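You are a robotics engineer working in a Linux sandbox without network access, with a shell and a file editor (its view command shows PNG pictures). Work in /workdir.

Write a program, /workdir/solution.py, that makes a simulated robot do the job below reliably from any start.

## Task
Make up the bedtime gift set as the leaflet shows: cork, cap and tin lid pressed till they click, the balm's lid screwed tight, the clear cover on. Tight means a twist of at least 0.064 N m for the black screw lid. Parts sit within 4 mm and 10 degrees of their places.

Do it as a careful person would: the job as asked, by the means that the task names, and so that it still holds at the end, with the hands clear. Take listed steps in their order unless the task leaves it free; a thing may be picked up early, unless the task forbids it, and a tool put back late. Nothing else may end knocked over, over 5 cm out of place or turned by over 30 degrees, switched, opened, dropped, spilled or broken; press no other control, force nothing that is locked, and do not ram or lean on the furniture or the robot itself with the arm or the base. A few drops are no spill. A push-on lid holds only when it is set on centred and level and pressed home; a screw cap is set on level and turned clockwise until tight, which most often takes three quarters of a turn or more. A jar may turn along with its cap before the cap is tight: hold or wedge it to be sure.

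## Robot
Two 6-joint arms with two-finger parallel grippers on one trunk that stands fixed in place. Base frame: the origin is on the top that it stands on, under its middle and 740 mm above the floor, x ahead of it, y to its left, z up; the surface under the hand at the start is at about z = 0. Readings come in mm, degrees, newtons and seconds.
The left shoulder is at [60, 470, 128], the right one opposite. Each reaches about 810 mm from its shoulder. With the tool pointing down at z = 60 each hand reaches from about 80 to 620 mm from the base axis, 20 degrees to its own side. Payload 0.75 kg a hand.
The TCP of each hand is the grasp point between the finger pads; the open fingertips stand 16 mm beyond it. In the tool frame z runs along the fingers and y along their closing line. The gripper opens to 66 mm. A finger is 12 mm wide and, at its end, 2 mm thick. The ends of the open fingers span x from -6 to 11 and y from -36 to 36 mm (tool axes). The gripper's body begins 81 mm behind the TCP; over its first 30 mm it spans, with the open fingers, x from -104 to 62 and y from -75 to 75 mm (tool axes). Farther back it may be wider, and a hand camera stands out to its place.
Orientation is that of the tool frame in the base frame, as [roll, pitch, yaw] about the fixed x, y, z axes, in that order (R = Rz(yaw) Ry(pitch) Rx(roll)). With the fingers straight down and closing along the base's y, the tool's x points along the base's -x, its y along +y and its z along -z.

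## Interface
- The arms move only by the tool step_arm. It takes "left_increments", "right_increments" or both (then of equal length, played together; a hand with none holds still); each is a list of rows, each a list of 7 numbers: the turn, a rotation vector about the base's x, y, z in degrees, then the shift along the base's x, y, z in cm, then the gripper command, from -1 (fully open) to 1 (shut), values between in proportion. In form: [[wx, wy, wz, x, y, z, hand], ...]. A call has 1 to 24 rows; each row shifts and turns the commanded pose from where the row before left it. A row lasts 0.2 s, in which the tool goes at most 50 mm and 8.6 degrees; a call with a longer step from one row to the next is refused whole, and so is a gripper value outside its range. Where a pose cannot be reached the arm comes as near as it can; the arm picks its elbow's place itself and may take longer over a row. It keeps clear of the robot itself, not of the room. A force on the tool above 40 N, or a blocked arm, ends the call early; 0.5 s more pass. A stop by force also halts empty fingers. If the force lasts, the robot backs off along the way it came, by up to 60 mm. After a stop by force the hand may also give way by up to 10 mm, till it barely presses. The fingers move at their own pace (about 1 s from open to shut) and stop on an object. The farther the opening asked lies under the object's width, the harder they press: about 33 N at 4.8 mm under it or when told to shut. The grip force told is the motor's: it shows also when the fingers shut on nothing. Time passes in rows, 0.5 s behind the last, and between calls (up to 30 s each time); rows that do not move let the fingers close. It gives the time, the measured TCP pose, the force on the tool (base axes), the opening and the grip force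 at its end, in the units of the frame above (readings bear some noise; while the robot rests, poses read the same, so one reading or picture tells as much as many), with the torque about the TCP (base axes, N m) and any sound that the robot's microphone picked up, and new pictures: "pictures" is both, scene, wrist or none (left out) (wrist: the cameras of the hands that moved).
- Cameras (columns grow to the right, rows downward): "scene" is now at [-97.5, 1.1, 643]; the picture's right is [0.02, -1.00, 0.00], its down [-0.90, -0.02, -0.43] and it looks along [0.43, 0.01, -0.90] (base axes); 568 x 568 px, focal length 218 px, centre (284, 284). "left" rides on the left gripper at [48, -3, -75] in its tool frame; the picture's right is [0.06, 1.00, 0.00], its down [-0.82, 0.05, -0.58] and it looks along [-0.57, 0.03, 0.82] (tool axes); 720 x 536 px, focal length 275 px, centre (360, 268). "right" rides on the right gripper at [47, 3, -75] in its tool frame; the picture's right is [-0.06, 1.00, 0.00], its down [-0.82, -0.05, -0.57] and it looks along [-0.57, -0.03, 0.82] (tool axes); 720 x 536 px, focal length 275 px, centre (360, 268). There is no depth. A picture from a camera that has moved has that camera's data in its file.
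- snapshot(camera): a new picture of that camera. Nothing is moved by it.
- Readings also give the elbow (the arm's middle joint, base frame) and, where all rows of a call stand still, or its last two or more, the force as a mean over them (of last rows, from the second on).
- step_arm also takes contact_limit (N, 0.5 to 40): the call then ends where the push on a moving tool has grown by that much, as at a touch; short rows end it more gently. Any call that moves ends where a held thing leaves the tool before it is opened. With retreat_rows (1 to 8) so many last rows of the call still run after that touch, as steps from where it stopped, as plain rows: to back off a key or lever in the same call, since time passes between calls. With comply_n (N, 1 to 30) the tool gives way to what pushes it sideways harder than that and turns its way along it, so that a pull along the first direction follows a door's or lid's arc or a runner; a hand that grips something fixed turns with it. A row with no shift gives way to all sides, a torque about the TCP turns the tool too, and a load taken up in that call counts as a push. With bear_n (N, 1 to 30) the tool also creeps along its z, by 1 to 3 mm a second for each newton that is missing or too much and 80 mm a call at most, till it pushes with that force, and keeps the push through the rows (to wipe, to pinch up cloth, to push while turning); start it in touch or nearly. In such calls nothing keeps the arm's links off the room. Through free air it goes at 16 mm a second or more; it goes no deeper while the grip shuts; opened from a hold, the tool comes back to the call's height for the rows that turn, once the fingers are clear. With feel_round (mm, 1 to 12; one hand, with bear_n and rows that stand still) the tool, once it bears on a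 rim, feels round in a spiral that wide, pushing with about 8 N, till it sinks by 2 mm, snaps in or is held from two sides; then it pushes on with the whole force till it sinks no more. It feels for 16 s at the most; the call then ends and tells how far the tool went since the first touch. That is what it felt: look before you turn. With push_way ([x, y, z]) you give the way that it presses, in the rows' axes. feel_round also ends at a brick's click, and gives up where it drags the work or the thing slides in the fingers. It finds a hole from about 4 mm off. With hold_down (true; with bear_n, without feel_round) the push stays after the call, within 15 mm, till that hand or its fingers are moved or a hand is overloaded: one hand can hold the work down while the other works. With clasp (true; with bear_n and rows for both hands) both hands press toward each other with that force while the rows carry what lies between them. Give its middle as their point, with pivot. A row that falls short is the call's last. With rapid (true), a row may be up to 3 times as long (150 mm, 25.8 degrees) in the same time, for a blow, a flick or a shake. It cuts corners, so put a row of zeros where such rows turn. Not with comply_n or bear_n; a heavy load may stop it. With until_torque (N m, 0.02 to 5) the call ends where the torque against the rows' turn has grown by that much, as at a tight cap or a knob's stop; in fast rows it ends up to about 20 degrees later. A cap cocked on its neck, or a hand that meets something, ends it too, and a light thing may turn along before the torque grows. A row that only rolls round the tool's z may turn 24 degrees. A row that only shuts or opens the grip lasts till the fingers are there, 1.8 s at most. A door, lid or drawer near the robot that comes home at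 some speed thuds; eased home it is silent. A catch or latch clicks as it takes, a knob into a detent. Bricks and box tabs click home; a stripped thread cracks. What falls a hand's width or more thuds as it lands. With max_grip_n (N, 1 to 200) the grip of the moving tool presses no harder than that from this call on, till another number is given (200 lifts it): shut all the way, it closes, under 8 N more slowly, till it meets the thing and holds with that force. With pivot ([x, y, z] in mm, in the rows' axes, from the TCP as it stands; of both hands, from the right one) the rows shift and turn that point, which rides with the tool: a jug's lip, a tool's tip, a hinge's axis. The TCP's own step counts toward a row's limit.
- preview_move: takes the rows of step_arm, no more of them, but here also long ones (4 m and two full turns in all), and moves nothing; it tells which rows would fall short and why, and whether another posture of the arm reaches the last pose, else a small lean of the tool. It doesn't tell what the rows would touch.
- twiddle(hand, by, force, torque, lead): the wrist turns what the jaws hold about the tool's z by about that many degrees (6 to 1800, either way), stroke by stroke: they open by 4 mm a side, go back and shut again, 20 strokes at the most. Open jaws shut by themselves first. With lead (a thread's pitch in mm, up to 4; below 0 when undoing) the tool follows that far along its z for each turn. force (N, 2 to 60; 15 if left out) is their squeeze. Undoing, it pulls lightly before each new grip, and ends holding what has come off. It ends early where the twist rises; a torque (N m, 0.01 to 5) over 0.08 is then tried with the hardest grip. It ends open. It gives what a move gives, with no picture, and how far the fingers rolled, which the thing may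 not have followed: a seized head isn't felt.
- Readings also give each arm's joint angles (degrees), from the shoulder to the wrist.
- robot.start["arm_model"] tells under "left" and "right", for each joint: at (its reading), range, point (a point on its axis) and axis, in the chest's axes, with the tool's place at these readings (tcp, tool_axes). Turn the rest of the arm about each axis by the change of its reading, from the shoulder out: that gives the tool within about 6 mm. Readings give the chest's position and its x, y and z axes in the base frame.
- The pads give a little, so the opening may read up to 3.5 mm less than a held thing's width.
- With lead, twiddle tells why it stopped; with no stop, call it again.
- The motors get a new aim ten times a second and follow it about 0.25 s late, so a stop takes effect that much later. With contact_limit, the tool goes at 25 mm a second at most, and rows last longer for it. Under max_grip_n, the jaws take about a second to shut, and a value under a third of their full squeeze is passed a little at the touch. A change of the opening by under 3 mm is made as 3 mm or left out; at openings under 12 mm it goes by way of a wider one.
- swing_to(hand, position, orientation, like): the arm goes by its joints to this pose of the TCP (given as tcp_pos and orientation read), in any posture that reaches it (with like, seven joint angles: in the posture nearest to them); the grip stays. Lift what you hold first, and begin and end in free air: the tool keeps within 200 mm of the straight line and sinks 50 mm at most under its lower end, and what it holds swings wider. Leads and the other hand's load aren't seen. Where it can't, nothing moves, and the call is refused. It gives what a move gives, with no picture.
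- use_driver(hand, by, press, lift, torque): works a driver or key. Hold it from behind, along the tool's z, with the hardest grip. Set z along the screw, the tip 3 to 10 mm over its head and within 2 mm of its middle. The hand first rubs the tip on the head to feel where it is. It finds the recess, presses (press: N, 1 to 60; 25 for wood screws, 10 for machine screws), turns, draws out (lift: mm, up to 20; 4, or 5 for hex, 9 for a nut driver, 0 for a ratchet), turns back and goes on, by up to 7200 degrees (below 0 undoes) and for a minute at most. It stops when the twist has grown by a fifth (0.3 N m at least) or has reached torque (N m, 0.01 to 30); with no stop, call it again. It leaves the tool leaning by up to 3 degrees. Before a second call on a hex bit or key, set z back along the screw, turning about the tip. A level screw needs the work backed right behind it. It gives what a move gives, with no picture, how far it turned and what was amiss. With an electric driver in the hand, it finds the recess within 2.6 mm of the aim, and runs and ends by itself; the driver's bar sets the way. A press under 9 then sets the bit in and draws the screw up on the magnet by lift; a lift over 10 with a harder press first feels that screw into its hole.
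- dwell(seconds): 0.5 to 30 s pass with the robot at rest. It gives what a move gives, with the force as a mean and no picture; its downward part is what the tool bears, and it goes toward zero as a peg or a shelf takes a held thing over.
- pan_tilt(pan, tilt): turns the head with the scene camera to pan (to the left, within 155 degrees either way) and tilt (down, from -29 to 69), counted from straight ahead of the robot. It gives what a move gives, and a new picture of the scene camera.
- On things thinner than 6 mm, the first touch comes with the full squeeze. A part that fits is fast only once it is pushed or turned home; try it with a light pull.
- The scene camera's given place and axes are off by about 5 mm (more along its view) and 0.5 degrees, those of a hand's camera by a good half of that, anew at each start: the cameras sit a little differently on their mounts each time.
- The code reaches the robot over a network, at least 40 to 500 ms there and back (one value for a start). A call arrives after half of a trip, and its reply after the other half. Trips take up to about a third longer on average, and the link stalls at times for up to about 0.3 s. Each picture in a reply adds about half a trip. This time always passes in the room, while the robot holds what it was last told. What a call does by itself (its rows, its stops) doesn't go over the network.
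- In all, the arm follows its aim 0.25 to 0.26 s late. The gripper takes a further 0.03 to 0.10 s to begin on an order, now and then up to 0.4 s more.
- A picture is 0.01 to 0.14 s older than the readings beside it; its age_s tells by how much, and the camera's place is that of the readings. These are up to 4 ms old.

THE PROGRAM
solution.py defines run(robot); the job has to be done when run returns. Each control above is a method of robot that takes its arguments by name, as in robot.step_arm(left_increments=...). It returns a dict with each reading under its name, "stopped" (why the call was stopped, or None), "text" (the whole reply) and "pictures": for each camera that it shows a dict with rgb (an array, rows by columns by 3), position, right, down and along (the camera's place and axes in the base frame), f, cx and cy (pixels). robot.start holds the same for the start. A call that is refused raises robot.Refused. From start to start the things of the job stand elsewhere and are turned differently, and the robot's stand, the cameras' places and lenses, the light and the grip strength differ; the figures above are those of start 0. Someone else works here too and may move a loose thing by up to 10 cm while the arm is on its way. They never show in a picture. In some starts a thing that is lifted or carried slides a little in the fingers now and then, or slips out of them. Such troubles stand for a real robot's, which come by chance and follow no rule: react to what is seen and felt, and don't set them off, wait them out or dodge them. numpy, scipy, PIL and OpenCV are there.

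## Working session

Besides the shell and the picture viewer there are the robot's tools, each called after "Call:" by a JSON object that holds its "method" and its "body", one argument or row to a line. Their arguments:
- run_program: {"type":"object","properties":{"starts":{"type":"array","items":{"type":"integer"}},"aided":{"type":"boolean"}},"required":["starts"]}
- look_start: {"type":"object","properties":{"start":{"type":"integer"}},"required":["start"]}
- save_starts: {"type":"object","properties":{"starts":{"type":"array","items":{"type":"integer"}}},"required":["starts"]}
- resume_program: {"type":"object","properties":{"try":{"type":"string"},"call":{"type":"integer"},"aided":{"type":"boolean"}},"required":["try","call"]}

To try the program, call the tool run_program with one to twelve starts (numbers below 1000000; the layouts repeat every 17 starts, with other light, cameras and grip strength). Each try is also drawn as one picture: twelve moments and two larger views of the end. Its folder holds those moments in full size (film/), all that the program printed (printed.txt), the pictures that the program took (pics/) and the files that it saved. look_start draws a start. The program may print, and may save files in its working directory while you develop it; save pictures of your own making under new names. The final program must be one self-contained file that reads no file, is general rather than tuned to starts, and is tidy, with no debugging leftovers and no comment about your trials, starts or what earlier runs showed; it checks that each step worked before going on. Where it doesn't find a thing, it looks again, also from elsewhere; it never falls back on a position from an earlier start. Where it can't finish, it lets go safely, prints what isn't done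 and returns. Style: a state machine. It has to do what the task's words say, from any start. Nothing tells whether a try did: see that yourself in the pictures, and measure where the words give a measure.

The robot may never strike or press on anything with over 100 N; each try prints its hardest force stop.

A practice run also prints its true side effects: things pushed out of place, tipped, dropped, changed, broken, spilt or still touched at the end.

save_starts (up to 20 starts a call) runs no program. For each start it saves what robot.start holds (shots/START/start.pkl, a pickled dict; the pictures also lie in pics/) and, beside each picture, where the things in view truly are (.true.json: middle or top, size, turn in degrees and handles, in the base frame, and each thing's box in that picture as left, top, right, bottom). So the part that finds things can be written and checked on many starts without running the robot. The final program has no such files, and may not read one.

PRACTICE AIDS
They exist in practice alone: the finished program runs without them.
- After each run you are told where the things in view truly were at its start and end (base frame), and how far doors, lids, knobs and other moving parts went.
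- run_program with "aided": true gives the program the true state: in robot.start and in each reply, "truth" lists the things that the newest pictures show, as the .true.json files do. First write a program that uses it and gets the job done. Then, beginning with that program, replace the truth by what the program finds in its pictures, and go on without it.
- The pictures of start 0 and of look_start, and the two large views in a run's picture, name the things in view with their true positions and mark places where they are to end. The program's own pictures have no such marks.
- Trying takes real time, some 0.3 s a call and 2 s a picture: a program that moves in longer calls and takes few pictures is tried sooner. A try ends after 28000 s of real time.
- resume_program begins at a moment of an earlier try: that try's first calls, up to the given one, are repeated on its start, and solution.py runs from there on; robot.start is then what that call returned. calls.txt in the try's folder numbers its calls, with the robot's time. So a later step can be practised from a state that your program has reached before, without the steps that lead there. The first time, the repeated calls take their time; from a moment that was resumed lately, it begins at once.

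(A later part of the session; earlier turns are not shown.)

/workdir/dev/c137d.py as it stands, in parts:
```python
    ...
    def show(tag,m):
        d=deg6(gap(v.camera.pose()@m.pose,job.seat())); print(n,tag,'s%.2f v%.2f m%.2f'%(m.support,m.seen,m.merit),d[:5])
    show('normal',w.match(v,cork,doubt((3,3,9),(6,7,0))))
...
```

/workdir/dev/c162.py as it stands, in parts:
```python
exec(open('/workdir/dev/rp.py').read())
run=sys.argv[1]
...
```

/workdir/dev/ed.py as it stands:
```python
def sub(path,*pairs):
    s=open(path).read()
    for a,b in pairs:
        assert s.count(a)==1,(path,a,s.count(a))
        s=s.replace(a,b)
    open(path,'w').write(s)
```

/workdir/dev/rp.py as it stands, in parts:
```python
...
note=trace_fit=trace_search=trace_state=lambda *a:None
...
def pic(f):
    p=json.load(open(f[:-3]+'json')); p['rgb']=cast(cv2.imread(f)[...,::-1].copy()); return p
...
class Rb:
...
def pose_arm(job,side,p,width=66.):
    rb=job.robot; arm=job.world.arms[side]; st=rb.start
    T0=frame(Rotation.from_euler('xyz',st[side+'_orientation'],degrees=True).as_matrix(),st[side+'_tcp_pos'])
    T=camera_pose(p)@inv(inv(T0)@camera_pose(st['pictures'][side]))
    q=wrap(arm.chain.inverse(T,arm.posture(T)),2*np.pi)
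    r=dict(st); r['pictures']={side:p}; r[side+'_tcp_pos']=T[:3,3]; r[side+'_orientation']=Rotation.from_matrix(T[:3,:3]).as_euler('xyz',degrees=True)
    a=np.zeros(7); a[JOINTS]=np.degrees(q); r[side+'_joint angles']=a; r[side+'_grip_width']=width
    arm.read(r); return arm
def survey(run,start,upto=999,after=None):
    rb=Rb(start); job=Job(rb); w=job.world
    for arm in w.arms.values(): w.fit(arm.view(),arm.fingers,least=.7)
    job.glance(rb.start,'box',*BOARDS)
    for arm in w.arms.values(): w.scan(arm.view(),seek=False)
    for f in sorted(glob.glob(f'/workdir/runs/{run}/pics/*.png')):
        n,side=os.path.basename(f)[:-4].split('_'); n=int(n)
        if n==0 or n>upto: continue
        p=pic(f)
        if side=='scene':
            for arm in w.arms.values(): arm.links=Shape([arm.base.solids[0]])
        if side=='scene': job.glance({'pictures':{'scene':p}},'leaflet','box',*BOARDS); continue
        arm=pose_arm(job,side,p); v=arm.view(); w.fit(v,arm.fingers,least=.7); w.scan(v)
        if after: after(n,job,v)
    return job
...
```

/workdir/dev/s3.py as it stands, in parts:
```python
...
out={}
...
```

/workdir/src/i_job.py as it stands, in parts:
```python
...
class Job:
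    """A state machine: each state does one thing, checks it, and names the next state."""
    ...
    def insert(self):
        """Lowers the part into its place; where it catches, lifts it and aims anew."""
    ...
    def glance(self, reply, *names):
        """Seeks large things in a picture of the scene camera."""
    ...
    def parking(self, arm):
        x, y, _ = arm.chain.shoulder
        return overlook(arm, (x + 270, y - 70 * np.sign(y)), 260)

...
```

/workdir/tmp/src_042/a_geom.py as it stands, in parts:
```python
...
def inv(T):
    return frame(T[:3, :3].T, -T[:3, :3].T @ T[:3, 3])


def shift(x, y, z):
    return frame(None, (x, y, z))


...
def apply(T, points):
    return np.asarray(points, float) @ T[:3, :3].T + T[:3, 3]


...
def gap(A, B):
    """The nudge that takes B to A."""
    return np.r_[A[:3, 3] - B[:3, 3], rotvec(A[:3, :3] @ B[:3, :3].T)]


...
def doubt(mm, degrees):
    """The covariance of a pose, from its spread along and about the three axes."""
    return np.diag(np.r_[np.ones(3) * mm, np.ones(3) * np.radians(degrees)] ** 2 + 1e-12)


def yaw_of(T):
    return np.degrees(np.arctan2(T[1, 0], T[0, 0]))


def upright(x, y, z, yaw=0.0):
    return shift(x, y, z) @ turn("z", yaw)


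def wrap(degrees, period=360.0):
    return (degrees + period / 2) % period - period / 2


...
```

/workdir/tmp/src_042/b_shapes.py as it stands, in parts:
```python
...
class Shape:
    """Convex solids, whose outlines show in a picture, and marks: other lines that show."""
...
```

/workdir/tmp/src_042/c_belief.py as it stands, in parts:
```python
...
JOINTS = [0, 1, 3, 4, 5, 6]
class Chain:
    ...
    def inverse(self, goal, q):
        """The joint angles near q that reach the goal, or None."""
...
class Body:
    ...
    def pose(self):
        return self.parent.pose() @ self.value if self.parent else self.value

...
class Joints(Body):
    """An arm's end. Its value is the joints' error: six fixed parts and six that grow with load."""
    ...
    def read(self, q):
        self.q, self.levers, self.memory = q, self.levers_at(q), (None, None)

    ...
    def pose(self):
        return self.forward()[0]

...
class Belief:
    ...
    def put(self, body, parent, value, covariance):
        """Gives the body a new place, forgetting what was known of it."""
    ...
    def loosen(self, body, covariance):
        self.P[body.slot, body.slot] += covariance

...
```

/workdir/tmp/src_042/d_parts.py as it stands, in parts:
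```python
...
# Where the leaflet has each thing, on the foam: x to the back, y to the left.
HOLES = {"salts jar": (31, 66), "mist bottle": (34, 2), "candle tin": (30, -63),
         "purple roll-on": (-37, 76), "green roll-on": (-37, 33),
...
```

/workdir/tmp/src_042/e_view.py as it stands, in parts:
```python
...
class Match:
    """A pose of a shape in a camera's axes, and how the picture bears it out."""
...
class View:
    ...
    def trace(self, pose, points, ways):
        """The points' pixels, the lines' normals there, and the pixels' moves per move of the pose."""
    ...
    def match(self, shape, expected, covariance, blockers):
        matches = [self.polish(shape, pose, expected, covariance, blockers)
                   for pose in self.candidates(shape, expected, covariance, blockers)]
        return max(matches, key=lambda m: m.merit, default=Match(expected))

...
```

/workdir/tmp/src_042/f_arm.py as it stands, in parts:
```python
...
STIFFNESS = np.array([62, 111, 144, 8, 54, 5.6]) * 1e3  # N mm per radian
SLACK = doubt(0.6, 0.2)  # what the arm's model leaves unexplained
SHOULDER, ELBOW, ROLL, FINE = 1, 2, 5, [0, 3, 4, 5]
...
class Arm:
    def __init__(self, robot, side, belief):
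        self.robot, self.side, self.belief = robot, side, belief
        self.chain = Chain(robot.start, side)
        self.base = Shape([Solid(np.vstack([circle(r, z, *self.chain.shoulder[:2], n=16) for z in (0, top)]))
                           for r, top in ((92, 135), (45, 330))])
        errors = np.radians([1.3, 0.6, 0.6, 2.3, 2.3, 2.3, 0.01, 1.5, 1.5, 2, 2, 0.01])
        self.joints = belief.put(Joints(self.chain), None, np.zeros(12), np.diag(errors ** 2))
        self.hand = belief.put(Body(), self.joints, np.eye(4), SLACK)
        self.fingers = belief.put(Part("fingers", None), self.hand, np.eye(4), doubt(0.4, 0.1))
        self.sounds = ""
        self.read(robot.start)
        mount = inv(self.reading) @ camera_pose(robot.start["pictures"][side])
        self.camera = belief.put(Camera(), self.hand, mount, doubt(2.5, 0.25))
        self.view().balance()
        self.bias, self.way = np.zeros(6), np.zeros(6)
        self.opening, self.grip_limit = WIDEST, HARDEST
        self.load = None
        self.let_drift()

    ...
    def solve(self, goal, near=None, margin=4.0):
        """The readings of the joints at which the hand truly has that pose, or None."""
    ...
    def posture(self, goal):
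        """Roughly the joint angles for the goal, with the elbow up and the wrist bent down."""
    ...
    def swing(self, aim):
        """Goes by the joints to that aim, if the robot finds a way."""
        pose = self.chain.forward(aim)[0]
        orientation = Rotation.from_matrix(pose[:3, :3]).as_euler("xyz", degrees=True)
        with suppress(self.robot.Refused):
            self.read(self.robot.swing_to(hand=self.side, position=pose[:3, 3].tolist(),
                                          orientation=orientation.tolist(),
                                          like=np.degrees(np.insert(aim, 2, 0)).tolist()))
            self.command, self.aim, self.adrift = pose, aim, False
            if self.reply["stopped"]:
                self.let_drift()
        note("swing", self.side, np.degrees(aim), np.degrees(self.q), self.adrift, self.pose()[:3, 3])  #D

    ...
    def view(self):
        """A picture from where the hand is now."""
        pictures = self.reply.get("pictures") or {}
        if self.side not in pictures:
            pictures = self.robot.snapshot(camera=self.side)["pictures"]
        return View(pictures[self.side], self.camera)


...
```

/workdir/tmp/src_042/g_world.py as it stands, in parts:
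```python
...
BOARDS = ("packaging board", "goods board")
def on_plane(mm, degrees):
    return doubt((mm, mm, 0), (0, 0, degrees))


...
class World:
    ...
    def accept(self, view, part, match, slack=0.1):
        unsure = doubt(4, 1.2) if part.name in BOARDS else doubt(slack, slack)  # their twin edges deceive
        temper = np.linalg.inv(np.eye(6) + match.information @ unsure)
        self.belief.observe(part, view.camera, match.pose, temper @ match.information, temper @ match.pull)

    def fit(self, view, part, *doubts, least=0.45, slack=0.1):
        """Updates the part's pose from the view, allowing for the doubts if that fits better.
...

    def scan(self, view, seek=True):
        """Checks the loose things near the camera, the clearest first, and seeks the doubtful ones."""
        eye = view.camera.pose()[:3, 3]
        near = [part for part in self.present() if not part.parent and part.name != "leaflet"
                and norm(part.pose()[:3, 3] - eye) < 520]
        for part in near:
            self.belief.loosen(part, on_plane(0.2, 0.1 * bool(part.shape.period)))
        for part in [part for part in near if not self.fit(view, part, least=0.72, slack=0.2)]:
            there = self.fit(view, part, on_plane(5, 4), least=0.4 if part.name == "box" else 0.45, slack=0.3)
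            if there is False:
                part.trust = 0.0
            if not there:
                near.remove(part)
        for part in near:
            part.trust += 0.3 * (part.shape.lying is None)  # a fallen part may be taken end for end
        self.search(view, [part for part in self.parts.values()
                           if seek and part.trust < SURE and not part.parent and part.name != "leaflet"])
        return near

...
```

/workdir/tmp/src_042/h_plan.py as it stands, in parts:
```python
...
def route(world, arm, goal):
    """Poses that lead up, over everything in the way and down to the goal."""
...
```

View /workdir/tmp/m.png

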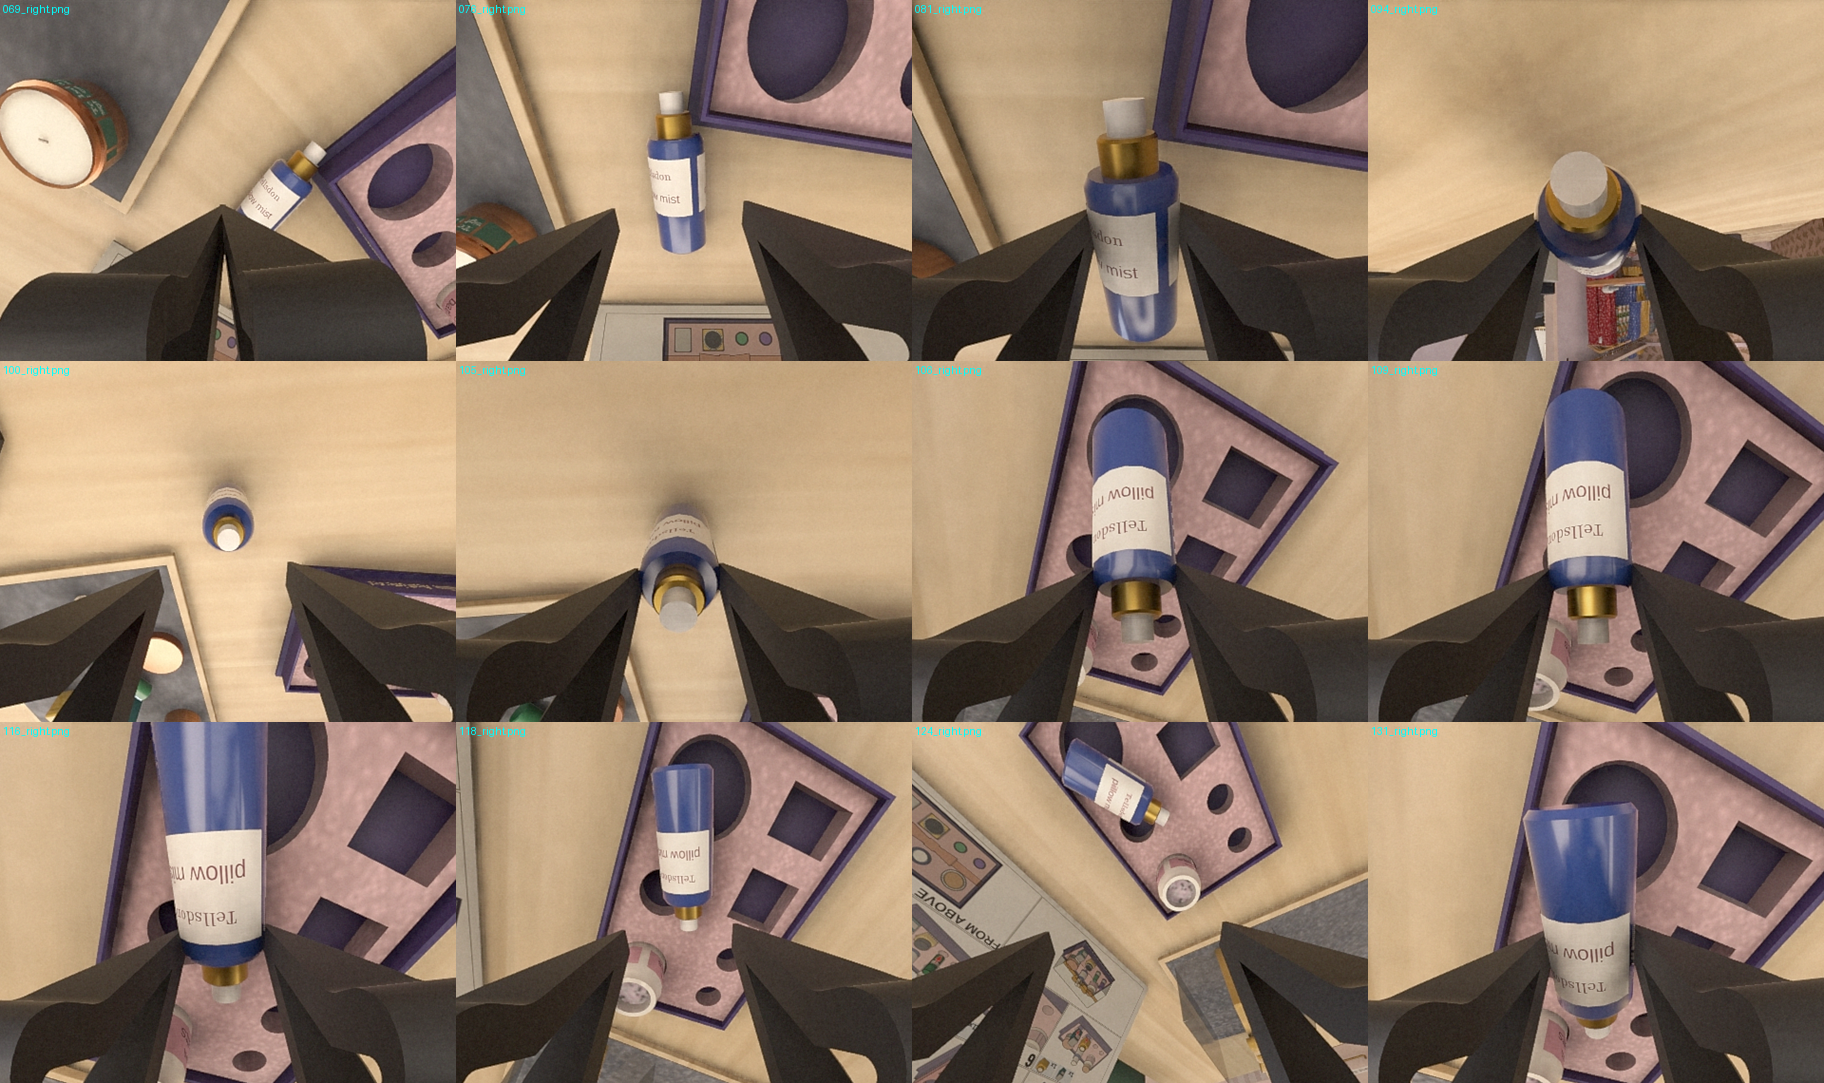

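```bash
cd /workdir && cat > dev/c176.py <<'E'
exec(open('/workdir/dev/rp.py').read())
t=time.time()
job=survey('043_start176',176,17); w=job.world; box=w.parts['box']; foam=w.parts['foam']
print(time.time()-t,box.pose()[:3,3],yaw_of(box.pose()))
w.belief.put(foam,box,shift(0,0,6),doubt(.5,.3))
for n,wd in ((61,51),(69,0),(72,66),(75,66),(76,49),(100,49),(102,49),(105,32),(106,32),(109,32),(118,41),(119,41),(124,66),(148,49),(154,32),(162,41)):
    arm=pose_arm(job,'right',pic(f'/workdir/runs/043_start176/pics/{n:03d}_right.png'),wd); v=arm.view()
    best=None
    for c in ((303,-44),(318,-34),(333,-24)):
        w.belief.put(box,None,upright(*c,0,-5),on_plane(6,3)+doubt(.3,.1))
        m=w.match(v,box)
        if best is None or m.merit>best.merit: best=m
    T=v.camera.pose()@best.pose
    print(n,'s%.2f v%.2f'%(best.support,best.seen),T[:3,3],round(yaw_of(T),1),'hand',arm.pose()[:3,3],np.degrees(arm.q))
E
python3 dev/c176.py
```

```text
30.749629974365234 [307.26 -41.57  -0.4 ] -5.68340823002094
61 s0.00 v0.00 [303. -44.  -0.] -5.0 hand [ 341.35   13.01  113.73] [  55.57   41.02   51.17   12.2    83.23  108.12]
69 s0.75 v0.49 [303.13 -44.95   0.6 ] -7.8 hand [ 390.79 -209.59  118.59] [39.02 14.39 92.85 -1.91 72.3  -3.55]
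72 s0.69 v0.84 [302.54 -45.26   0.6 ] -7.8 hand [ 389.67 -210.38  249.61] [38.87 11.25 72.05 -1.54 95.09  1.68]
75 s0.69 v0.82 [302.35 -45.08   0.36] -7.8 hand [ 389.44 -210.29  244.6 ] [38.83 11.63 72.47 -1.4  95.01  1.8 ]
76 s0.85 v0.36 [302.27 -45.68   0.39] -7.8 hand [ 386.57 -166.23   95.79] [43.13 20.64 87.94 -0.49 71.55 39.95]
100 s0.67 v0.41 [302.71 -44.85  -0.84] -7.6 hand [ 156.54 -212.15  152.89] [ 69.95 -14.23 120.59  -1.18  72.75  70.86]
102 s0.75 v0.28 [302.64 -45.16  -0.26] -7.6 hand [ 156.83 -210.29  116.42] [ 70.14 -11.23 125.04  -1.34  65.64  71.32]
105 s0.84 v0.06 [301.18 -45.45   0.41] -7.2 hand [ 156.65 -210.86   81.47] [ 70.32  -7.31 128.43  -1.64  59.52  69.98]
106 s0.63 v0.70 [322.67 -14.04   0.11] -5.2 hand [333.98 -43.87 114.92] [ 57.78  31.83  65.9   -1.28  82.11 -53.05]
109 s0.69 v0.62 [324.41 -14.77  -0.69] -4.5 hand [350.98 -33.92  92.45] [ 56.84  36.05  62.93  -1.38  80.1  -56.76]
118 s0.67 v0.72 [335.26 -22.75   0.1 ] -0.3 hand [358.78 -35.94 138.73] [ 56.18  35.94  54.26  -1.83  88.89 -58.6 ]
119 s0.00 v0.00 [303. -44.   0.] -5.0 hand [348.38 -12.62 150.11] [58.41 40.94 43.18 -1.57 95.39  1.25]
124 s0.00 v0.00 [303. -44.  -0.] -5.0 hand [365.62 -24.88 240.23] [ 56.22  39.08  29.09  -1.72 103.74   1.64]
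148 s0.60 v0.31 [336.27 -23.13  -0.57] -0.4 hand [ 153.79 -210.92  154.57] [ 75.45 -15.65 121.89  -8.24  71.08  78.51]
154 s0.48 v0.53 [335.65 -22.63   0.02] -0.3 hand [368.34 -21.54 113.19] [ 54.56  36.    59.33   2.76  78.65 -34.95]
162 s0.63 v0.58 [336.12 -22.11   0.39] -0.1 hand [367.91 -21.01 138.12] [ 54.65  35.96  54.62   2.65  83.57 -34.79]
```

```bash
cd /workdir && cat > dev/c176b.py <<'E'
exec(open('/workdir/dev/rp.py').read())
job=survey('043_start176',176,17); w=job.world; box=w.parts['box']; foam=w.parts['foam']
w.belief.put(foam,box,shift(0,0,6),doubt(.5,.3))
w.belief.put(box,None,upright(302.6,-45,0,-7.7),on_plane(1,1))
P=lambda n:pic(f'/workdir/runs/043_start176/pics/{n:03d}_right.png')
goal=pose_arm(job,'right',P(106),32).pose().copy()
arm=pose_arm(job,'right',P(103),32); b=w.parts['mist bottle']; h=arm.pose(); print(h[:3,3])
w.belief.put(b,arm.hand,inv(h)@upright(*apply(h,(2.3,0,10))[:2],0,0),doubt(1,1)); arm.load=b; arm.opening=0
w.belief.put(w.parts['salts jar'],foam,shift(31,66,0),doubt(1,1))
arm=pose_arm(job,'right',P(105),32)
q=arm.q
for p in route(w,arm,goal):
    q=arm.solve(p,q); print(p[:3,3],'foot',(p@b.value)[:3,3],'local',apply(inv(box.pose()),(p@b.value)[:3,3])[:2],np.degrees(q))
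E
python3 dev/c176b.py; sed -n 78,90p runs/043_start176/calls.txt
```

```text
[ 157.21 -210.06   56.96]
[ 167.74 -200.42   83.56] foot [ 165.33 -201.33   26.62] local [-115.08 -173.31] [ 68.98  -5.11 125.54  -1.63  60.16  61.74]
[ 178.82 -189.98   85.65] foot [ 176.4  -191.1    28.71] local [-105.48 -161.69] [ 67.75  -2.91 122.56  -1.62  60.9   53.61]
[ 189.9  -179.54   87.74] foot [ 187.51 -180.88   30.81] local [ -95.85 -150.07] [ 66.63  -0.71 119.48  -1.6   61.72  45.59]
[ 200.98 -169.09   95.06] foot [ 198.65 -170.64   38.12] local [ -86.18 -138.44] [ 65.6    1.05 115.75  -1.58  63.64  37.66]
[ 212.05 -158.65  107.06] foot [ 209.82 -160.4    50.13] local [ -76.48 -126.79] [ 64.66   2.53 111.39  -1.55  66.49  29.8 ]
[ 223.13 -148.21  107.06] foot [ 221.02 -150.14   50.14] local [ -66.76 -115.13] [ 63.78   4.98 108.23  -1.53  67.15  22.02]
[ 234.21 -137.77  107.07] foot [ 232.25 -139.87   50.14] local [ -57.01 -103.44] [ 62.98   7.45 104.94  -1.5   67.92  14.31]
[ 245.29 -127.33  107.08] foot [ 243.51 -129.57   50.15] local [-47.23 -91.73] [ 62.23   9.93 101.53  -1.48  68.8    6.65]
[ 256.37 -116.89  107.08] foot [ 254.79 -119.25   50.15] local [-37.43 -79.99] [61.53 12.45 97.97 -1.45 69.79 -0.95]
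[ 267.45 -106.45  107.08] foot [ 266.09 -108.91   50.15] local [-27.62 -68.22] [60.89 15.   94.25 -1.43 70.91 -8.51]
[278.53 -96.   107.08] foot [277.41 -98.53  50.15] local [-17.79 -56.43] [ 60.28  17.61  90.35  -1.4   72.16 -16.02]
[289.61 -85.56 107.08] foot [288.75 -88.13  50.15] local [ -7.95 -44.6 ] [ 59.72  20.28  86.25  -1.37  73.54 -23.49]
[300.69 -75.12 108.66] foot [300.1  -77.69  51.72] local [  1.9  -32.74] [ 59.19  22.96  81.73  -1.35  75.33 -30.93]
[311.77 -64.68 110.75] foot [311.45 -67.23  53.81] local [ 11.75 -20.84] [ 58.69  25.74  76.84  -1.32  77.39 -38.33]
[322.85 -54.24 112.84] foot [322.81 -56.73  55.9 ] local [21.6  -8.91] [ 58.22  28.69  71.58  -1.29  79.65 -45.71]
[330.6  -46.93 114.31] foot [330.76 -49.35  57.36] local [28.49 -0.54] [ 57.91  30.88  67.62  -1.28  81.39 -50.85]
[333.92 -43.8  114.93] foot [334.16 -46.19  57.98] local [ 31.44   3.05] [ 57.78  31.86  65.84  -1.27  82.17 -53.05]
[333.92 -43.8  114.93] foot [334.16 -46.19  57.98] local [ 31.44   3.05] [ 57.78  31.87  65.84  -1.27  82.18 -53.05]
78 260.9 s step_arm
79 263.1 s step_arm
80 265.1 s step_arm
81 270.2 s step_arm
82 272.9 s step_arm
83 275.6 s step_arm
84 277.7 s step_arm
85 280.1 s step_arm
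86 282.6 s step_arm
87 285.2 s step_arm
88 287.2 s step_arm
89 289.2 s step_arm
90 291.9 s step_arm
```

```bash
cd /workdir && cat > dev/cal2.py <<'E'
"""replay surveys (large things only); report box fits per view and the final joint errors"""
exec(open('/workdir/dev/rp.py').read())
variant=sys.argv[1]
BIG=('box','foam','cover',*BOARDS)
_search=World.search
World.search=lambda s,v,parts:_search(s,v,[p for p in parts if p.name in BIG])
def replay(run,start):
    rb=Rb(start); job=Job(rb); w=job.world; box=w.parts['box']; out=[]
    for arm in w.arms.values(): w.fit(arm.view(),arm.fingers,least=.7)
    job.glance(rb.start,'box',*BOARDS)
    if 'n' not in variant:
        for arm in w.arms.values(): w.scan(arm.view(),seek=False)
    n=0; last={}
    for f in sorted(glob.glob(f'/workdir/runs/{run}/pics/*.png')):
        k,side=os.path.basename(f)[:-4].split('_')
        if int(k)==0: continue
        p=pic(f)
        if side=='scene':
            for arm in w.arms.values(): arm.links=Shape([arm.base.solids[0]])
            job.glance({'pictures':{'scene':p}},'box',*BOARDS); continue
        if p['position'][2]<205 or n==6: break
        n+=1
        arm=pose_arm(job,side,p); v=arm.view(); w.fit(v,arm.fingers,least=.7)
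        flag=''
        if 'r' in variant:
            before=w.belief.P[arm.joints.slot,arm.joints.slot].trace(); w.reconsider(v,arm); flag='R'*int(w.belief.P[arm.joints.slot,arm.joints.slot].trace()>before+1e-4)
        w.scan(v)
        if box.value is not None:
            m=w.match(v,box); out.append('%s%.2f/%.1f%s'%(side[0],m.support,m.seen,flag))
            if p['position'][2]<290: last[side]=(p,)
    z=[]
    for side,(p,) in sorted(last.items()):
        arm=pose_arm(job,side,p); sd=np.radians([1.3,.6,.6,2.3,2.3,2.3,.01,1.5,1.5,2,2,.01])
        z.append('%s dz%5.1f chi%5.1f'%(side[0],gap(arm.pose(),arm.reading)[2],((arm.joints.value/sd)**2).sum()))
    print(start,' '.join(out),'|',*z,flush=True)
for a in sys.argv[2:]:
    for d in sorted(glob.glob(f'/workdir/runs/{a}*')):
        run=os.path.basename(d); s=int(run.split('start')[1])
        if os.path.exists(f'/workdir/shots/{s}') and s!=136: replay(run,s)
E
cp -r src tmp/src_043_keep; python3 - <<'E'
import sys; sys.path.insert(0,'/workdir/dev')
from ed import sub
sub('/workdir/src/f_arm.py',
('''        errors = np.radians([1.3, 0.6, 0.6, 2.3, 2.3, 2.3, 0.01, 1.5, 1.5, 2, 2, 0.01])
        self.joints = belief.put(Joints(self.chain), None, np.zeros(12), np.diag(errors ** 2))
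''','''        self.joints = belief.put(Joints(self.chain), None, np.zeros(12), ERRORS)
'''),
('''SLACK = doubt''','''ERRORS = np.diag(np.radians([1.3, 0.6, 0.6, 2.3, 2.3, 2.3, 0.01, 1.5, 1.5, 2, 2, 0.01]) ** 2)  # of the joints
SLACK = doubt'''))
sub('/workdir/src/g_world.py',
('''    def scan(self, view, seek=True):''','''    def reconsider(self, view, arm):
        """Learns the arm's errors anew if the box shows clearly better with others."""
        box = self.parts["box"]
        held = self.match(view, box, on_plane(5, 4)) if box.trust else Match(None)
        if held.seen > 0.5 and held.merit < 0.7:
            self.belief.loosen(arm.joints, 2 * ERRORS)
            match = self.match(view, box)
            if match.seen > 0.5 and match.merit > max(0.5, held.merit + 0.12):
                self.accept(view, box, match, 0.2)
                note("RECONSIDERED", held.merit, match.merit)  #D
                return
            self.belief.loosen(arm.joints, -2 * ERRORS)

    def scan(self, view, seek=True):'''))
E
sed -i 's/before=w.belief.P\[arm.joints.slot,arm.joints.slot\].trace(); w.reconsider(v,arm); flag=.*/L.clear(); w.reconsider(v,arm); flag="R"*len(L)/; s/^variant=sys.argv\[1\]/variant=sys.argv[1]; L=[]\nnote=lambda *a: L.append(a) if a[0]=="RECONSIDERED" else 0/' dev/cal2.py
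export OMP_NUM_THREADS=1 OPENBLAS_NUM_THREADS=1
time (for v in o r n nr; do echo $v; python3 dev/cal2.py $v 043_start177; done)
```

```text
o
177 r0.79/0.7 r0.79/0.6 r0.86/0.8 l0.69/0.4 l0.78/0.7 l0.00/0.0 | l dz 16.5 chi 19.5 r dz  1.7 chi  6.7
r
177 r0.79/0.7 r0.79/0.6 r0.86/0.8 l0.69/0.4 l0.78/0.7 l0.00/0.0 | l dz 16.5 chi 19.5 r dz  1.7 chi  6.7
n
177 r0.79/0.7 r0.78/0.6 r0.86/0.8 l0.71/0.4 l0.78/0.7 l0.00/0.0 | l dz -0.8 chi  3.2 r dz  2.0 chi  5.8
nr
177 r0.79/0.7 r0.78/0.6 r0.86/0.8 l0.71/0.4 l0.78/0.7 l0.00/0.0 | l dz -0.8 chi  3.2 r dz  2.0 chi  5.8
real	1m42.576s
user	1m42.292s
sys	0m0.844s
```

```bash
cd /workdir && python3 - <<'E'
import sys; sys.path.insert(0,'/workdir/dev')
from ed import sub
sub('/workdir/dev/rp.py',('''    arm.read(r); return arm''','''    for o in job.world.arms.values():
        if o is not arm:
            r2=dict(st); T2=job.parking(o); q2=wrap(o.chain.inverse(T2,o.posture(T2)),2*np.pi); a2=np.zeros(7); a2[JOINTS]=np.degrees(q2)
            r2[o.side+'_tcp_pos']=T2[:3,3]; r2[o.side+'_orientation']=Rotation.from_matrix(T2[:3,:3]).as_euler('xyz',degrees=True); r2[o.side+'_joint angles']=a2
            o.read(r2); o.links=Shape([o.base.solids[0]])
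    arm.read(r); return arm'''))
E
export OMP_NUM_THREADS=1 OPENBLAS_NUM_THREADS=1
time ( (for v in o r; do echo $v; python3 dev/cal2.py $v 043_start177; done) > tmp/a.txt & (for v in n nr; do echo $v; python3 dev/cal2.py $v 043_start177; done) > tmp/b.txt; wait ); cat tmp/a.txt tmp/b.txt
(python3 dev/cal2.py r 043 041 026 > tmp/cal_r.txt 2>&1 &) ; (python3 dev/cal2.py nr 043 041 026 > tmp/cal_nr.txt 2>&1 &) ; sleep 480; cat tmp/cal_r.txt; echo; cat tmp/cal_nr.txt
```

```text
o
177 r0.79/0.7 r0.79/0.6 r0.86/0.8 l0.69/0.4 l0.78/0.7 l0.46/0.7 | l dz 16.9 chi 19.1 r dz  1.6 chi  8.2
r
177 r0.79/0.7 r0.79/0.6 r0.86/0.8 l0.69/0.4 l0.78/0.7 l0.85/0.8R | l dz -1.1 chi 12.9 r dz  1.6 chi  7.0
n
177 r0.79/0.7 r0.78/0.6 r0.86/0.8 l0.71/0.4 l0.78/0.7 l0.85/0.8 | l dz -0.9 chi  2.9 r dz  1.9 chi  6.3
nr
177 r0.79/0.7 r0.78/0.6 r0.86/0.8 l0.71/0.4 l0.78/0.7 l0.85/0.8 | l dz -0.9 chi  2.9 r dz  1.9 chi  6.3
162 r0.79/0.6 r0.82/0.7 r0.81/0.7 l0.60/0.5 l0.73/0.7 l0.74/0.8 | l dz  1.1 chi  7.9 r dz  0.9 chi  3.7
163 r0.81/0.6 r0.64/0.6 r0.79/0.7 l0.74/0.6 l0.71/0.6 l0.70/0.8 | l dz  2.0 chi  0.6 r dz -2.4 chi  2.8
167 r0.79/0.7 r0.84/0.6 r0.84/0.7 l0.50/0.4 l0.70/0.6 l0.66/1.0 | l dz  4.1 chi  2.1 r dz  0.0 chi  1.2
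168 r0.77/0.8 r0.64/0.5 r0.80/0.7 l0.55/0.3 l0.62/0.7 l0.66/0.9 | l dz  1.8 chi  1.4 r dz  0.7 chi  4.9
169 r0.66/0.6 r0.79/0.7 r0.84/0.8 l0.80/0.4 l0.80/0.7 l0.88/1.0 | l dz  1.0 chi  3.1 r dz  2.0 chi  1.0
171 r0.74/0.2 r0.64/0.6 r0.72/0.8 l0.61/0.6 l0.73/0.9 l0.75/0.8 | l dz -3.7 chi  4.0 r dz  0.3 chi  6.5
172 r0.79/0.6 r0.82/0.8 r0.86/0.8 l0.59/0.4 l0.77/0.7 l0.81/0.9 | l dz  2.8 chi  2.3 r dz -0.4 chi  8.1
173 r0.68/0.6 r0.84/0.8 r0.87/0.8 l0.68/0.6 l0.81/0.6 l0.81/1.0 | l dz  0.5 chi  5.9 r dz  3.7 chi  6.1
174 r0.74/0.4 r0.82/0.7 r0.78/0.8 l0.81/0.5 l0.79/0.8 l0.76/0.8 | l dz  6.3 chi  3.4 r dz  1.2 chi  0.7
175 r0.78/0.6 r0.82/0.7 r0.88/0.8 l0.73/0.4 l0.77/0.6 l0.83/1.0 | l dz  3.4 chi  2.6 r dz  0.7 chi  2.0
176 r0.77/0.6 r0.79/0.7 r0.79/0.7 l0.58/0.3 l0.75/0.7 l0.73/0.9 | l dz -1.0 chi  3.2 r dz  3.9 chi  2.5
177 r0.79/0.7 r0.79/0.6 r0.86/0.8 l0.69/0.4 l0.78/0.7 l0.85/0.8R | l dz -1.1 chi 12.9 r dz  1.6 chi  7.0
156 r0.69/0.6 r0.86/0.8 r0.83/0.8 l0.65/0.6 l0.79/0.6 l0.81/1.0 | l dz  0.3 chi  5.1 r dz  3.5 chi  5.1
157 r0.72/0.5 r0.80/0.7 r0.73/0.8 l0.86/0.5 l0.86/0.9 l0.83/0.8 | l dz  5.2 chi  2.7 r dz  1.3 chi  0.9
158 r0.74/0.6 r0.76/0.7 r0.85/0.8 l0.72/0.4 l0.77/0.7 l0.82/1.0 | l dz  3.1 chi  2.9 r dz  1.1 chi  2.1
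159 r0.74/0.6 r0.82/0.8 r0.83/0.8 l0.61/0.4 l0.78/0.6 l0.78/0.8 | l dz -1.1 chi  3.1 r dz  3.8 chi  2.4
160 r0.73/0.6 r0.69/0.7 r0.80/0.8 l0.60/0.4 l0.67/0.7 l0.71/0.7 | l dz  0.1 chi  2.9 r dz  2.7 chi  7.1
161 r0.67/0.8 r0.73/0.4 r0.64/0.8 l0.89/0.3 l0.75/0.8 l0.82/0.9 | l dz  0.4 chi  7.2 r dz  1.3 chi  3.2
162 r0.81/0.6 r0.82/0.7 r0.79/0.7 l0.60/0.5 l0.73/0.7 l0.72/0.8 | l dz  0.9 chi  8.1 r dz  1.0 chi  3.6
163 r0.82/0.6 r0.64/0.6 r0.80/0.7 l0.72/0.6 l0.71/0.6 l0.70/0.8 | l dz  2.0 chi  0.5 r dz -2.5 chi  2.8

162 r0.79/0.6 r0.81/0.7 r0.81/0.7 l0.59/0.5 l0.74/0.7 l0.72/0.8 | l dz  1.2 chi  9.0 r dz  0.9 chi  3.0
163 r0.83/0.6 r0.65/0.6 r0.78/0.7 l0.74/0.6 l0.72/0.6 l0.71/0.8 | l dz  1.8 chi  0.7 r dz -2.3 chi  3.3
167 r0.78/0.7 r0.85/0.6 r0.84/0.7 l0.50/0.4 l0.68/0.6 l0.67/1.0 | l dz  3.7 chi  1.2 r dz  0.1 chi  1.4
168 r0.77/0.8 r0.64/0.5 r0.81/0.7 l0.55/0.3 l0.62/0.7 l0.66/0.9 | l dz  1.8 chi  1.4 r dz  0.7 chi  4.9
169 r0.65/0.6 r0.79/0.7 r0.84/0.8 l0.80/0.4 l0.81/0.7 l0.88/1.0 | l dz  1.0 chi  3.3 r dz  1.9 chi  0.9
171 r0.75/0.2 r0.68/0.6 r0.71/0.8 l0.61/0.6 l0.71/0.9 l0.75/0.8 | l dz -3.4 chi  4.1 r dz  0.7 chi  1.6
172 r0.79/0.6 r0.82/0.8 r0.86/0.8 l0.60/0.4 l0.78/0.7 l0.81/0.9 | l dz  2.7 chi  2.6 r dz -0.4 chi  8.3
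173 r0.67/0.6 r0.85/0.8 r0.89/0.8 l0.61/0.6 l0.80/0.6 l0.81/1.0 | l dz  0.5 chi  4.5 r dz  3.7 chi  5.8
174 r0.75/0.4 r0.82/0.7 r0.77/0.8 l0.81/0.6 l0.78/0.8 l0.76/0.8 | l dz  6.3 chi  3.6 r dz  0.9 chi  0.6
175 r0.78/0.6 r0.82/0.7 r0.88/0.8 l0.74/0.4 l0.75/0.6 l0.84/1.0 | l dz  3.3 chi  2.6 r dz  0.6 chi  1.8
176 r0.75/0.6 r0.80/0.7 r0.79/0.7 l0.58/0.3 l0.74/0.7 l0.72/0.9 | l dz -1.0 chi  3.2 r dz  3.8 chi  2.0
177 r0.79/0.7 r0.78/0.6 r0.86/0.8 l0.71/0.4 l0.78/0.7 l0.85/0.8 | l dz -0.9 chi  2.9 r dz  1.9 chi  6.3
156 r0.69/0.6 r0.86/0.8 r0.83/0.8 l0.64/0.6 l0.80/0.6 l0.81/1.0 | l dz  0.1 chi  5.1 r dz  3.4 chi  5.3
157 r0.75/0.5 r0.80/0.7 r0.73/0.8 l0.87/0.5 l0.85/0.9 l0.83/0.8 | l dz  5.0 chi  3.3 r dz  1.1 chi  0.8
158 r0.74/0.6 r0.75/0.7 r0.71/0.8 l0.06/0.2 l0.75/0.7 l0.82/1.0 | l dz  2.8 chi  7.5 r dz -0.8 chi 16.7
real	1m5.044s
user	1m54.376s
sys	0m0.821s
```

```bash
cd /workdir && pgrep -af cal2; tail -n +21 tmp/cal_r.txt; echo; tail -n +15 tmp/cal_nr.txt; diff -r tmp/src_042 src
```

```text
164 r0.77/0.5 r0.69/0.8 r0.75/0.7 l0.60/0.4 l0.76/0.9 l0.80/0.8 | l dz  0.0 chi  1.3 r dz  2.5 chi  4.4
165 r0.84/0.3 r0.79/0.8 r0.81/0.7 l0.66/0.4 l0.67/0.8 l0.60/0.8 | l dz  0.4 chi  0.7 r dz -0.3 chi  5.2
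166 r0.76/0.5 r0.65/0.4 r0.74/0.9 l0.78/0.5 l0.62/0.6 l0.82/0.7 | l dz -0.2 chi  3.5 r dz  3.2 chi  5.4
170 r0.79/0.6 r0.74/0.9 r0.83/0.8 l0.75/0.2 l0.80/0.7 l0.81/1.0 | l dz  3.0 chi  2.0 r dz  0.4 chi  2.1
120 r0.73/0.3 r0.61/0.7 r0.72/0.9R l0.58/0.4 l0.70/0.9 l0.74/0.8 | l dz -3.4 chi  4.8 r dz  0.5 chi  2.0
121 r0.71/0.6 r0.74/0.7 r0.77/0.7 l0.64/0.5 l0.78/0.7 l0.81/0.9 | l dz  2.8 chi  2.5 r dz  0.4 chi 10.8
122 r0.62/0.6 r0.71/0.8 r0.69/0.8 l0.69/0.5 l0.78/0.6 l0.85/1.0 | l dz  0.5 chi  5.2 r dz  4.8 chi  6.1
123 r0.75/0.4 r0.83/0.7 r0.77/0.8 l0.76/0.5 l0.74/0.9 l0.69/0.8 | l dz  6.1 chi  2.6 r dz  1.3 chi  1.0
124 r0.77/0.6 r0.81/0.7 r0.88/0.8 l0.76/0.4 l0.77/0.7 l0.84/1.0 | l dz  2.9 chi  2.6 r dz  1.1 chi  2.4
125 r0.63/0.5R r0.65/0.7 r0.62/0.7 l0.62/0.4 l0.77/0.7 l0.70/0.8 | l dz -0.9 chi  3.6 r dz  4.9 chi  4.1
126 r0.81/0.6 r0.75/0.6 r0.79/0.8 l0.73/0.4 l0.76/0.7 l0.84/0.8 | l dz -1.0 chi  2.9 r dz  1.5 chi  7.1
127 r0.73/0.8 r0.78/0.4 r0.73/0.8 l0.87/0.4 l0.68/0.8 l0.87/0.8 | l dz  0.3 chi  7.3 r dz  1.0 chi  2.6
128 r0.74/0.6 r0.81/0.6 r0.76/0.7 l0.64/0.5 l0.76/0.8 l0.78/0.9 | l dz  1.0 chi  8.2 r dz  1.0 chi  3.8
129 r0.69/0.5 r0.61/0.6 r0.74/0.7 l0.81/0.6 l0.84/0.6 l0.87/0.8 | l dz  1.7 chi  1.7 r dz -2.0 chi  2.5
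130 r0.87/0.5 r0.81/0.9 r0.84/0.7 l0.58/0.4 l0.77/0.7 l0.74/0.8 | l dz -0.3 chi  1.1 r dz  1.6 chi  3.6
131 r0.82/0.4 r0.77/0.8 r0.82/0.7 l0.67/0.4 l0.71/0.8 l0.63/0.8 | l dz  0.1 chi  0.7 r dz -0.2 chi  5.1

158 r0.74/0.6 r0.75/0.7 r0.71/0.8 l0.06/0.2 l0.75/0.7 l0.82/1.0 | l dz  2.8 chi  7.5 r dz -0.8 chi 16.7
159 r0.61/0.6 r0.83/0.8 r0.83/0.8 l0.61/0.4 l0.77/0.6 l0.77/0.8 | l dz -1.1 chi  3.1 r dz  3.9 chi  2.1
160 r0.74/0.6 r0.70/0.7 r0.80/0.8 l0.61/0.4 l0.67/0.7 l0.71/0.7 | l dz  0.0 chi  2.9 r dz  2.7 chi  7.1
161 r0.69/0.8 r0.71/0.4 r0.64/0.8 l0.90/0.3 l0.74/0.8 l0.82/0.9 | l dz  0.6 chi  7.1 r dz  1.2 chi  2.7
162 r0.81/0.6 r0.82/0.7 r0.80/0.7 l0.60/0.5 l0.73/0.7 l0.72/0.8 | l dz  1.0 chi  9.1 r dz  1.0 chi  3.0
163 r0.83/0.6 r0.65/0.6 r0.80/0.7 l0.73/0.6 l0.73/0.6 l0.71/0.8 | l dz  1.8 chi  0.6 r dz -2.5 chi  3.0
164 r0.71/0.5 r0.58/0.8 r0.75/0.7 l0.62/0.4 l0.77/0.9 l0.80/0.8 | l dz -0.0 chi  1.2 r dz  2.7 chi  5.3
165 r0.84/0.3 r0.78/0.8 r0.80/0.7 l0.67/0.4 l0.66/0.8 l0.60/0.8 | l dz  0.2 chi  0.9 r dz -0.3 chi  5.0
166 r0.75/0.5 r0.65/0.4 r0.74/0.9 l0.78/0.5 l0.61/0.6 l0.82/0.7 | l dz -0.1 chi  3.3 r dz  3.0 chi  4.6
170 r0.80/0.6 r0.75/0.9 r0.84/0.8 l0.74/0.2 l0.81/0.6 l0.82/1.0 | l dz  3.0 chi  2.1 r dz  0.5 chi  2.1
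120 r0.74/0.3 r0.66/0.7 r0.72/0.9 l0.58/0.4 l0.71/0.9 l0.73/0.8 | l dz -3.2 chi  4.6 r dz  0.6 chi  2.4
121 r0.72/0.6 r0.75/0.7 r0.77/0.7 l0.64/0.5 l0.77/0.7 l0.82/0.9 | l dz  2.5 chi  2.3 r dz -0.2 chi  9.1
122 r0.62/0.6 r0.70/0.8 r0.67/0.8 l0.69/0.5 l0.79/0.6 l0.85/1.0 | l dz  0.6 chi  6.2 r dz  4.8 chi  5.8
123 r0.76/0.4 r0.83/0.7 r0.79/0.8 l0.77/0.5 l0.73/0.9 l0.68/0.8 | l dz  5.9 chi  3.3 r dz  1.1 chi  0.8
124 r0.77/0.6 r0.81/0.7 r0.88/0.8 l0.76/0.4 l0.77/0.7 l0.84/1.0 | l dz  3.0 chi  2.9 r dz  1.1 chi  2.2
125 r0.57/0.5 r0.65/0.7 r0.62/0.7 l0.63/0.4 l0.77/0.7 l0.71/0.8 | l dz -0.9 chi  3.9 r dz  4.8 chi  2.5
126 r0.80/0.6 r0.74/0.6 r0.79/0.8 l0.73/0.4 l0.76/0.7 l0.84/0.8 | l dz -1.0 chi  2.9 r dz  1.5 chi  7.4
127 r0.73/0.8 r0.79/0.4 r0.74/0.8 l0.86/0.4 l0.67/0.8 l0.87/0.8 | l dz  0.4 chi  7.1 r dz  0.9 chi  2.2
128 r0.73/0.6 r0.81/0.6 r0.76/0.7 l0.65/0.5 l0.76/0.8 l0.77/0.9 | l dz  1.1 chi  9.2 r dz  1.0 chi  3.5
129 r0.71/0.5 r0.62/0.6 r0.70/0.7 l0.52/0.6 l0.40/0.5 l0.84/0.8 | l dz  0.4 chi  9.0 r dz -3.2 chi  7.8
130 r0.88/0.5 r0.80/0.9 r0.84/0.7 l0.58/0.4 l0.76/0.7 l0.74/0.8 | l dz -0.3 chi  1.0 r dz  1.7 chi  3.6
131 r0.82/0.4 r0.77/0.8 r0.82/0.7 l0.67/0.4 l0.71/0.8 l0.64/0.8 | l dz  0.1 chi  0.8 r dz -0.1 chi  5.0
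diff -r tmp/src_042/f_arm.py src/f_arm.py
8a9
> ERRORS = np.diag(np.radians([1.3, 0.6, 0.6, 2.3, 2.3, 2.3, 0.01, 1.5, 1.5, 2, 2, 0.01]) ** 2)  # of the joints
24,25c25
<         errors = np.radians([1.3, 0.6, 0.6, 2.3, 2.3, 2.3, 0.01, 1.5, 1.5, 2, 2, 0.01])
<         self.joints = belief.put(Joints(self.chain), None, np.zeros(12), np.diag(errors ** 2))
---
>         self.joints = belief.put(Joints(self.chain), None, np.zeros(12), ERRORS)
diff -r tmp/src_042/g_world.py src/g_world.py
121a122,134
>     def reconsider(self, view, arm):
>         """Learns the arm's errors anew if the box shows clearly better with others."""
>         box = self.parts["box"]
>         held = self.match(view, box, on_plane(5, 4)) if box.trust else Match(None)
>         if held.seen > 0.5 and held.merit < 0.7:
>             self.belief.loosen(arm.joints, 2 * ERRORS)
>             match = self.match(view, box)
>             if match.seen > 0.5 and match.merit > max(0.5, held.merit + 0.12):
>                 self.accept(view, box, match, 0.2)
>                 note("RECONSIDERED", held.merit, match.merit)  #D
>                 return
>             self.belief.loosen(arm.joints, -2 * ERRORS)
> 
```

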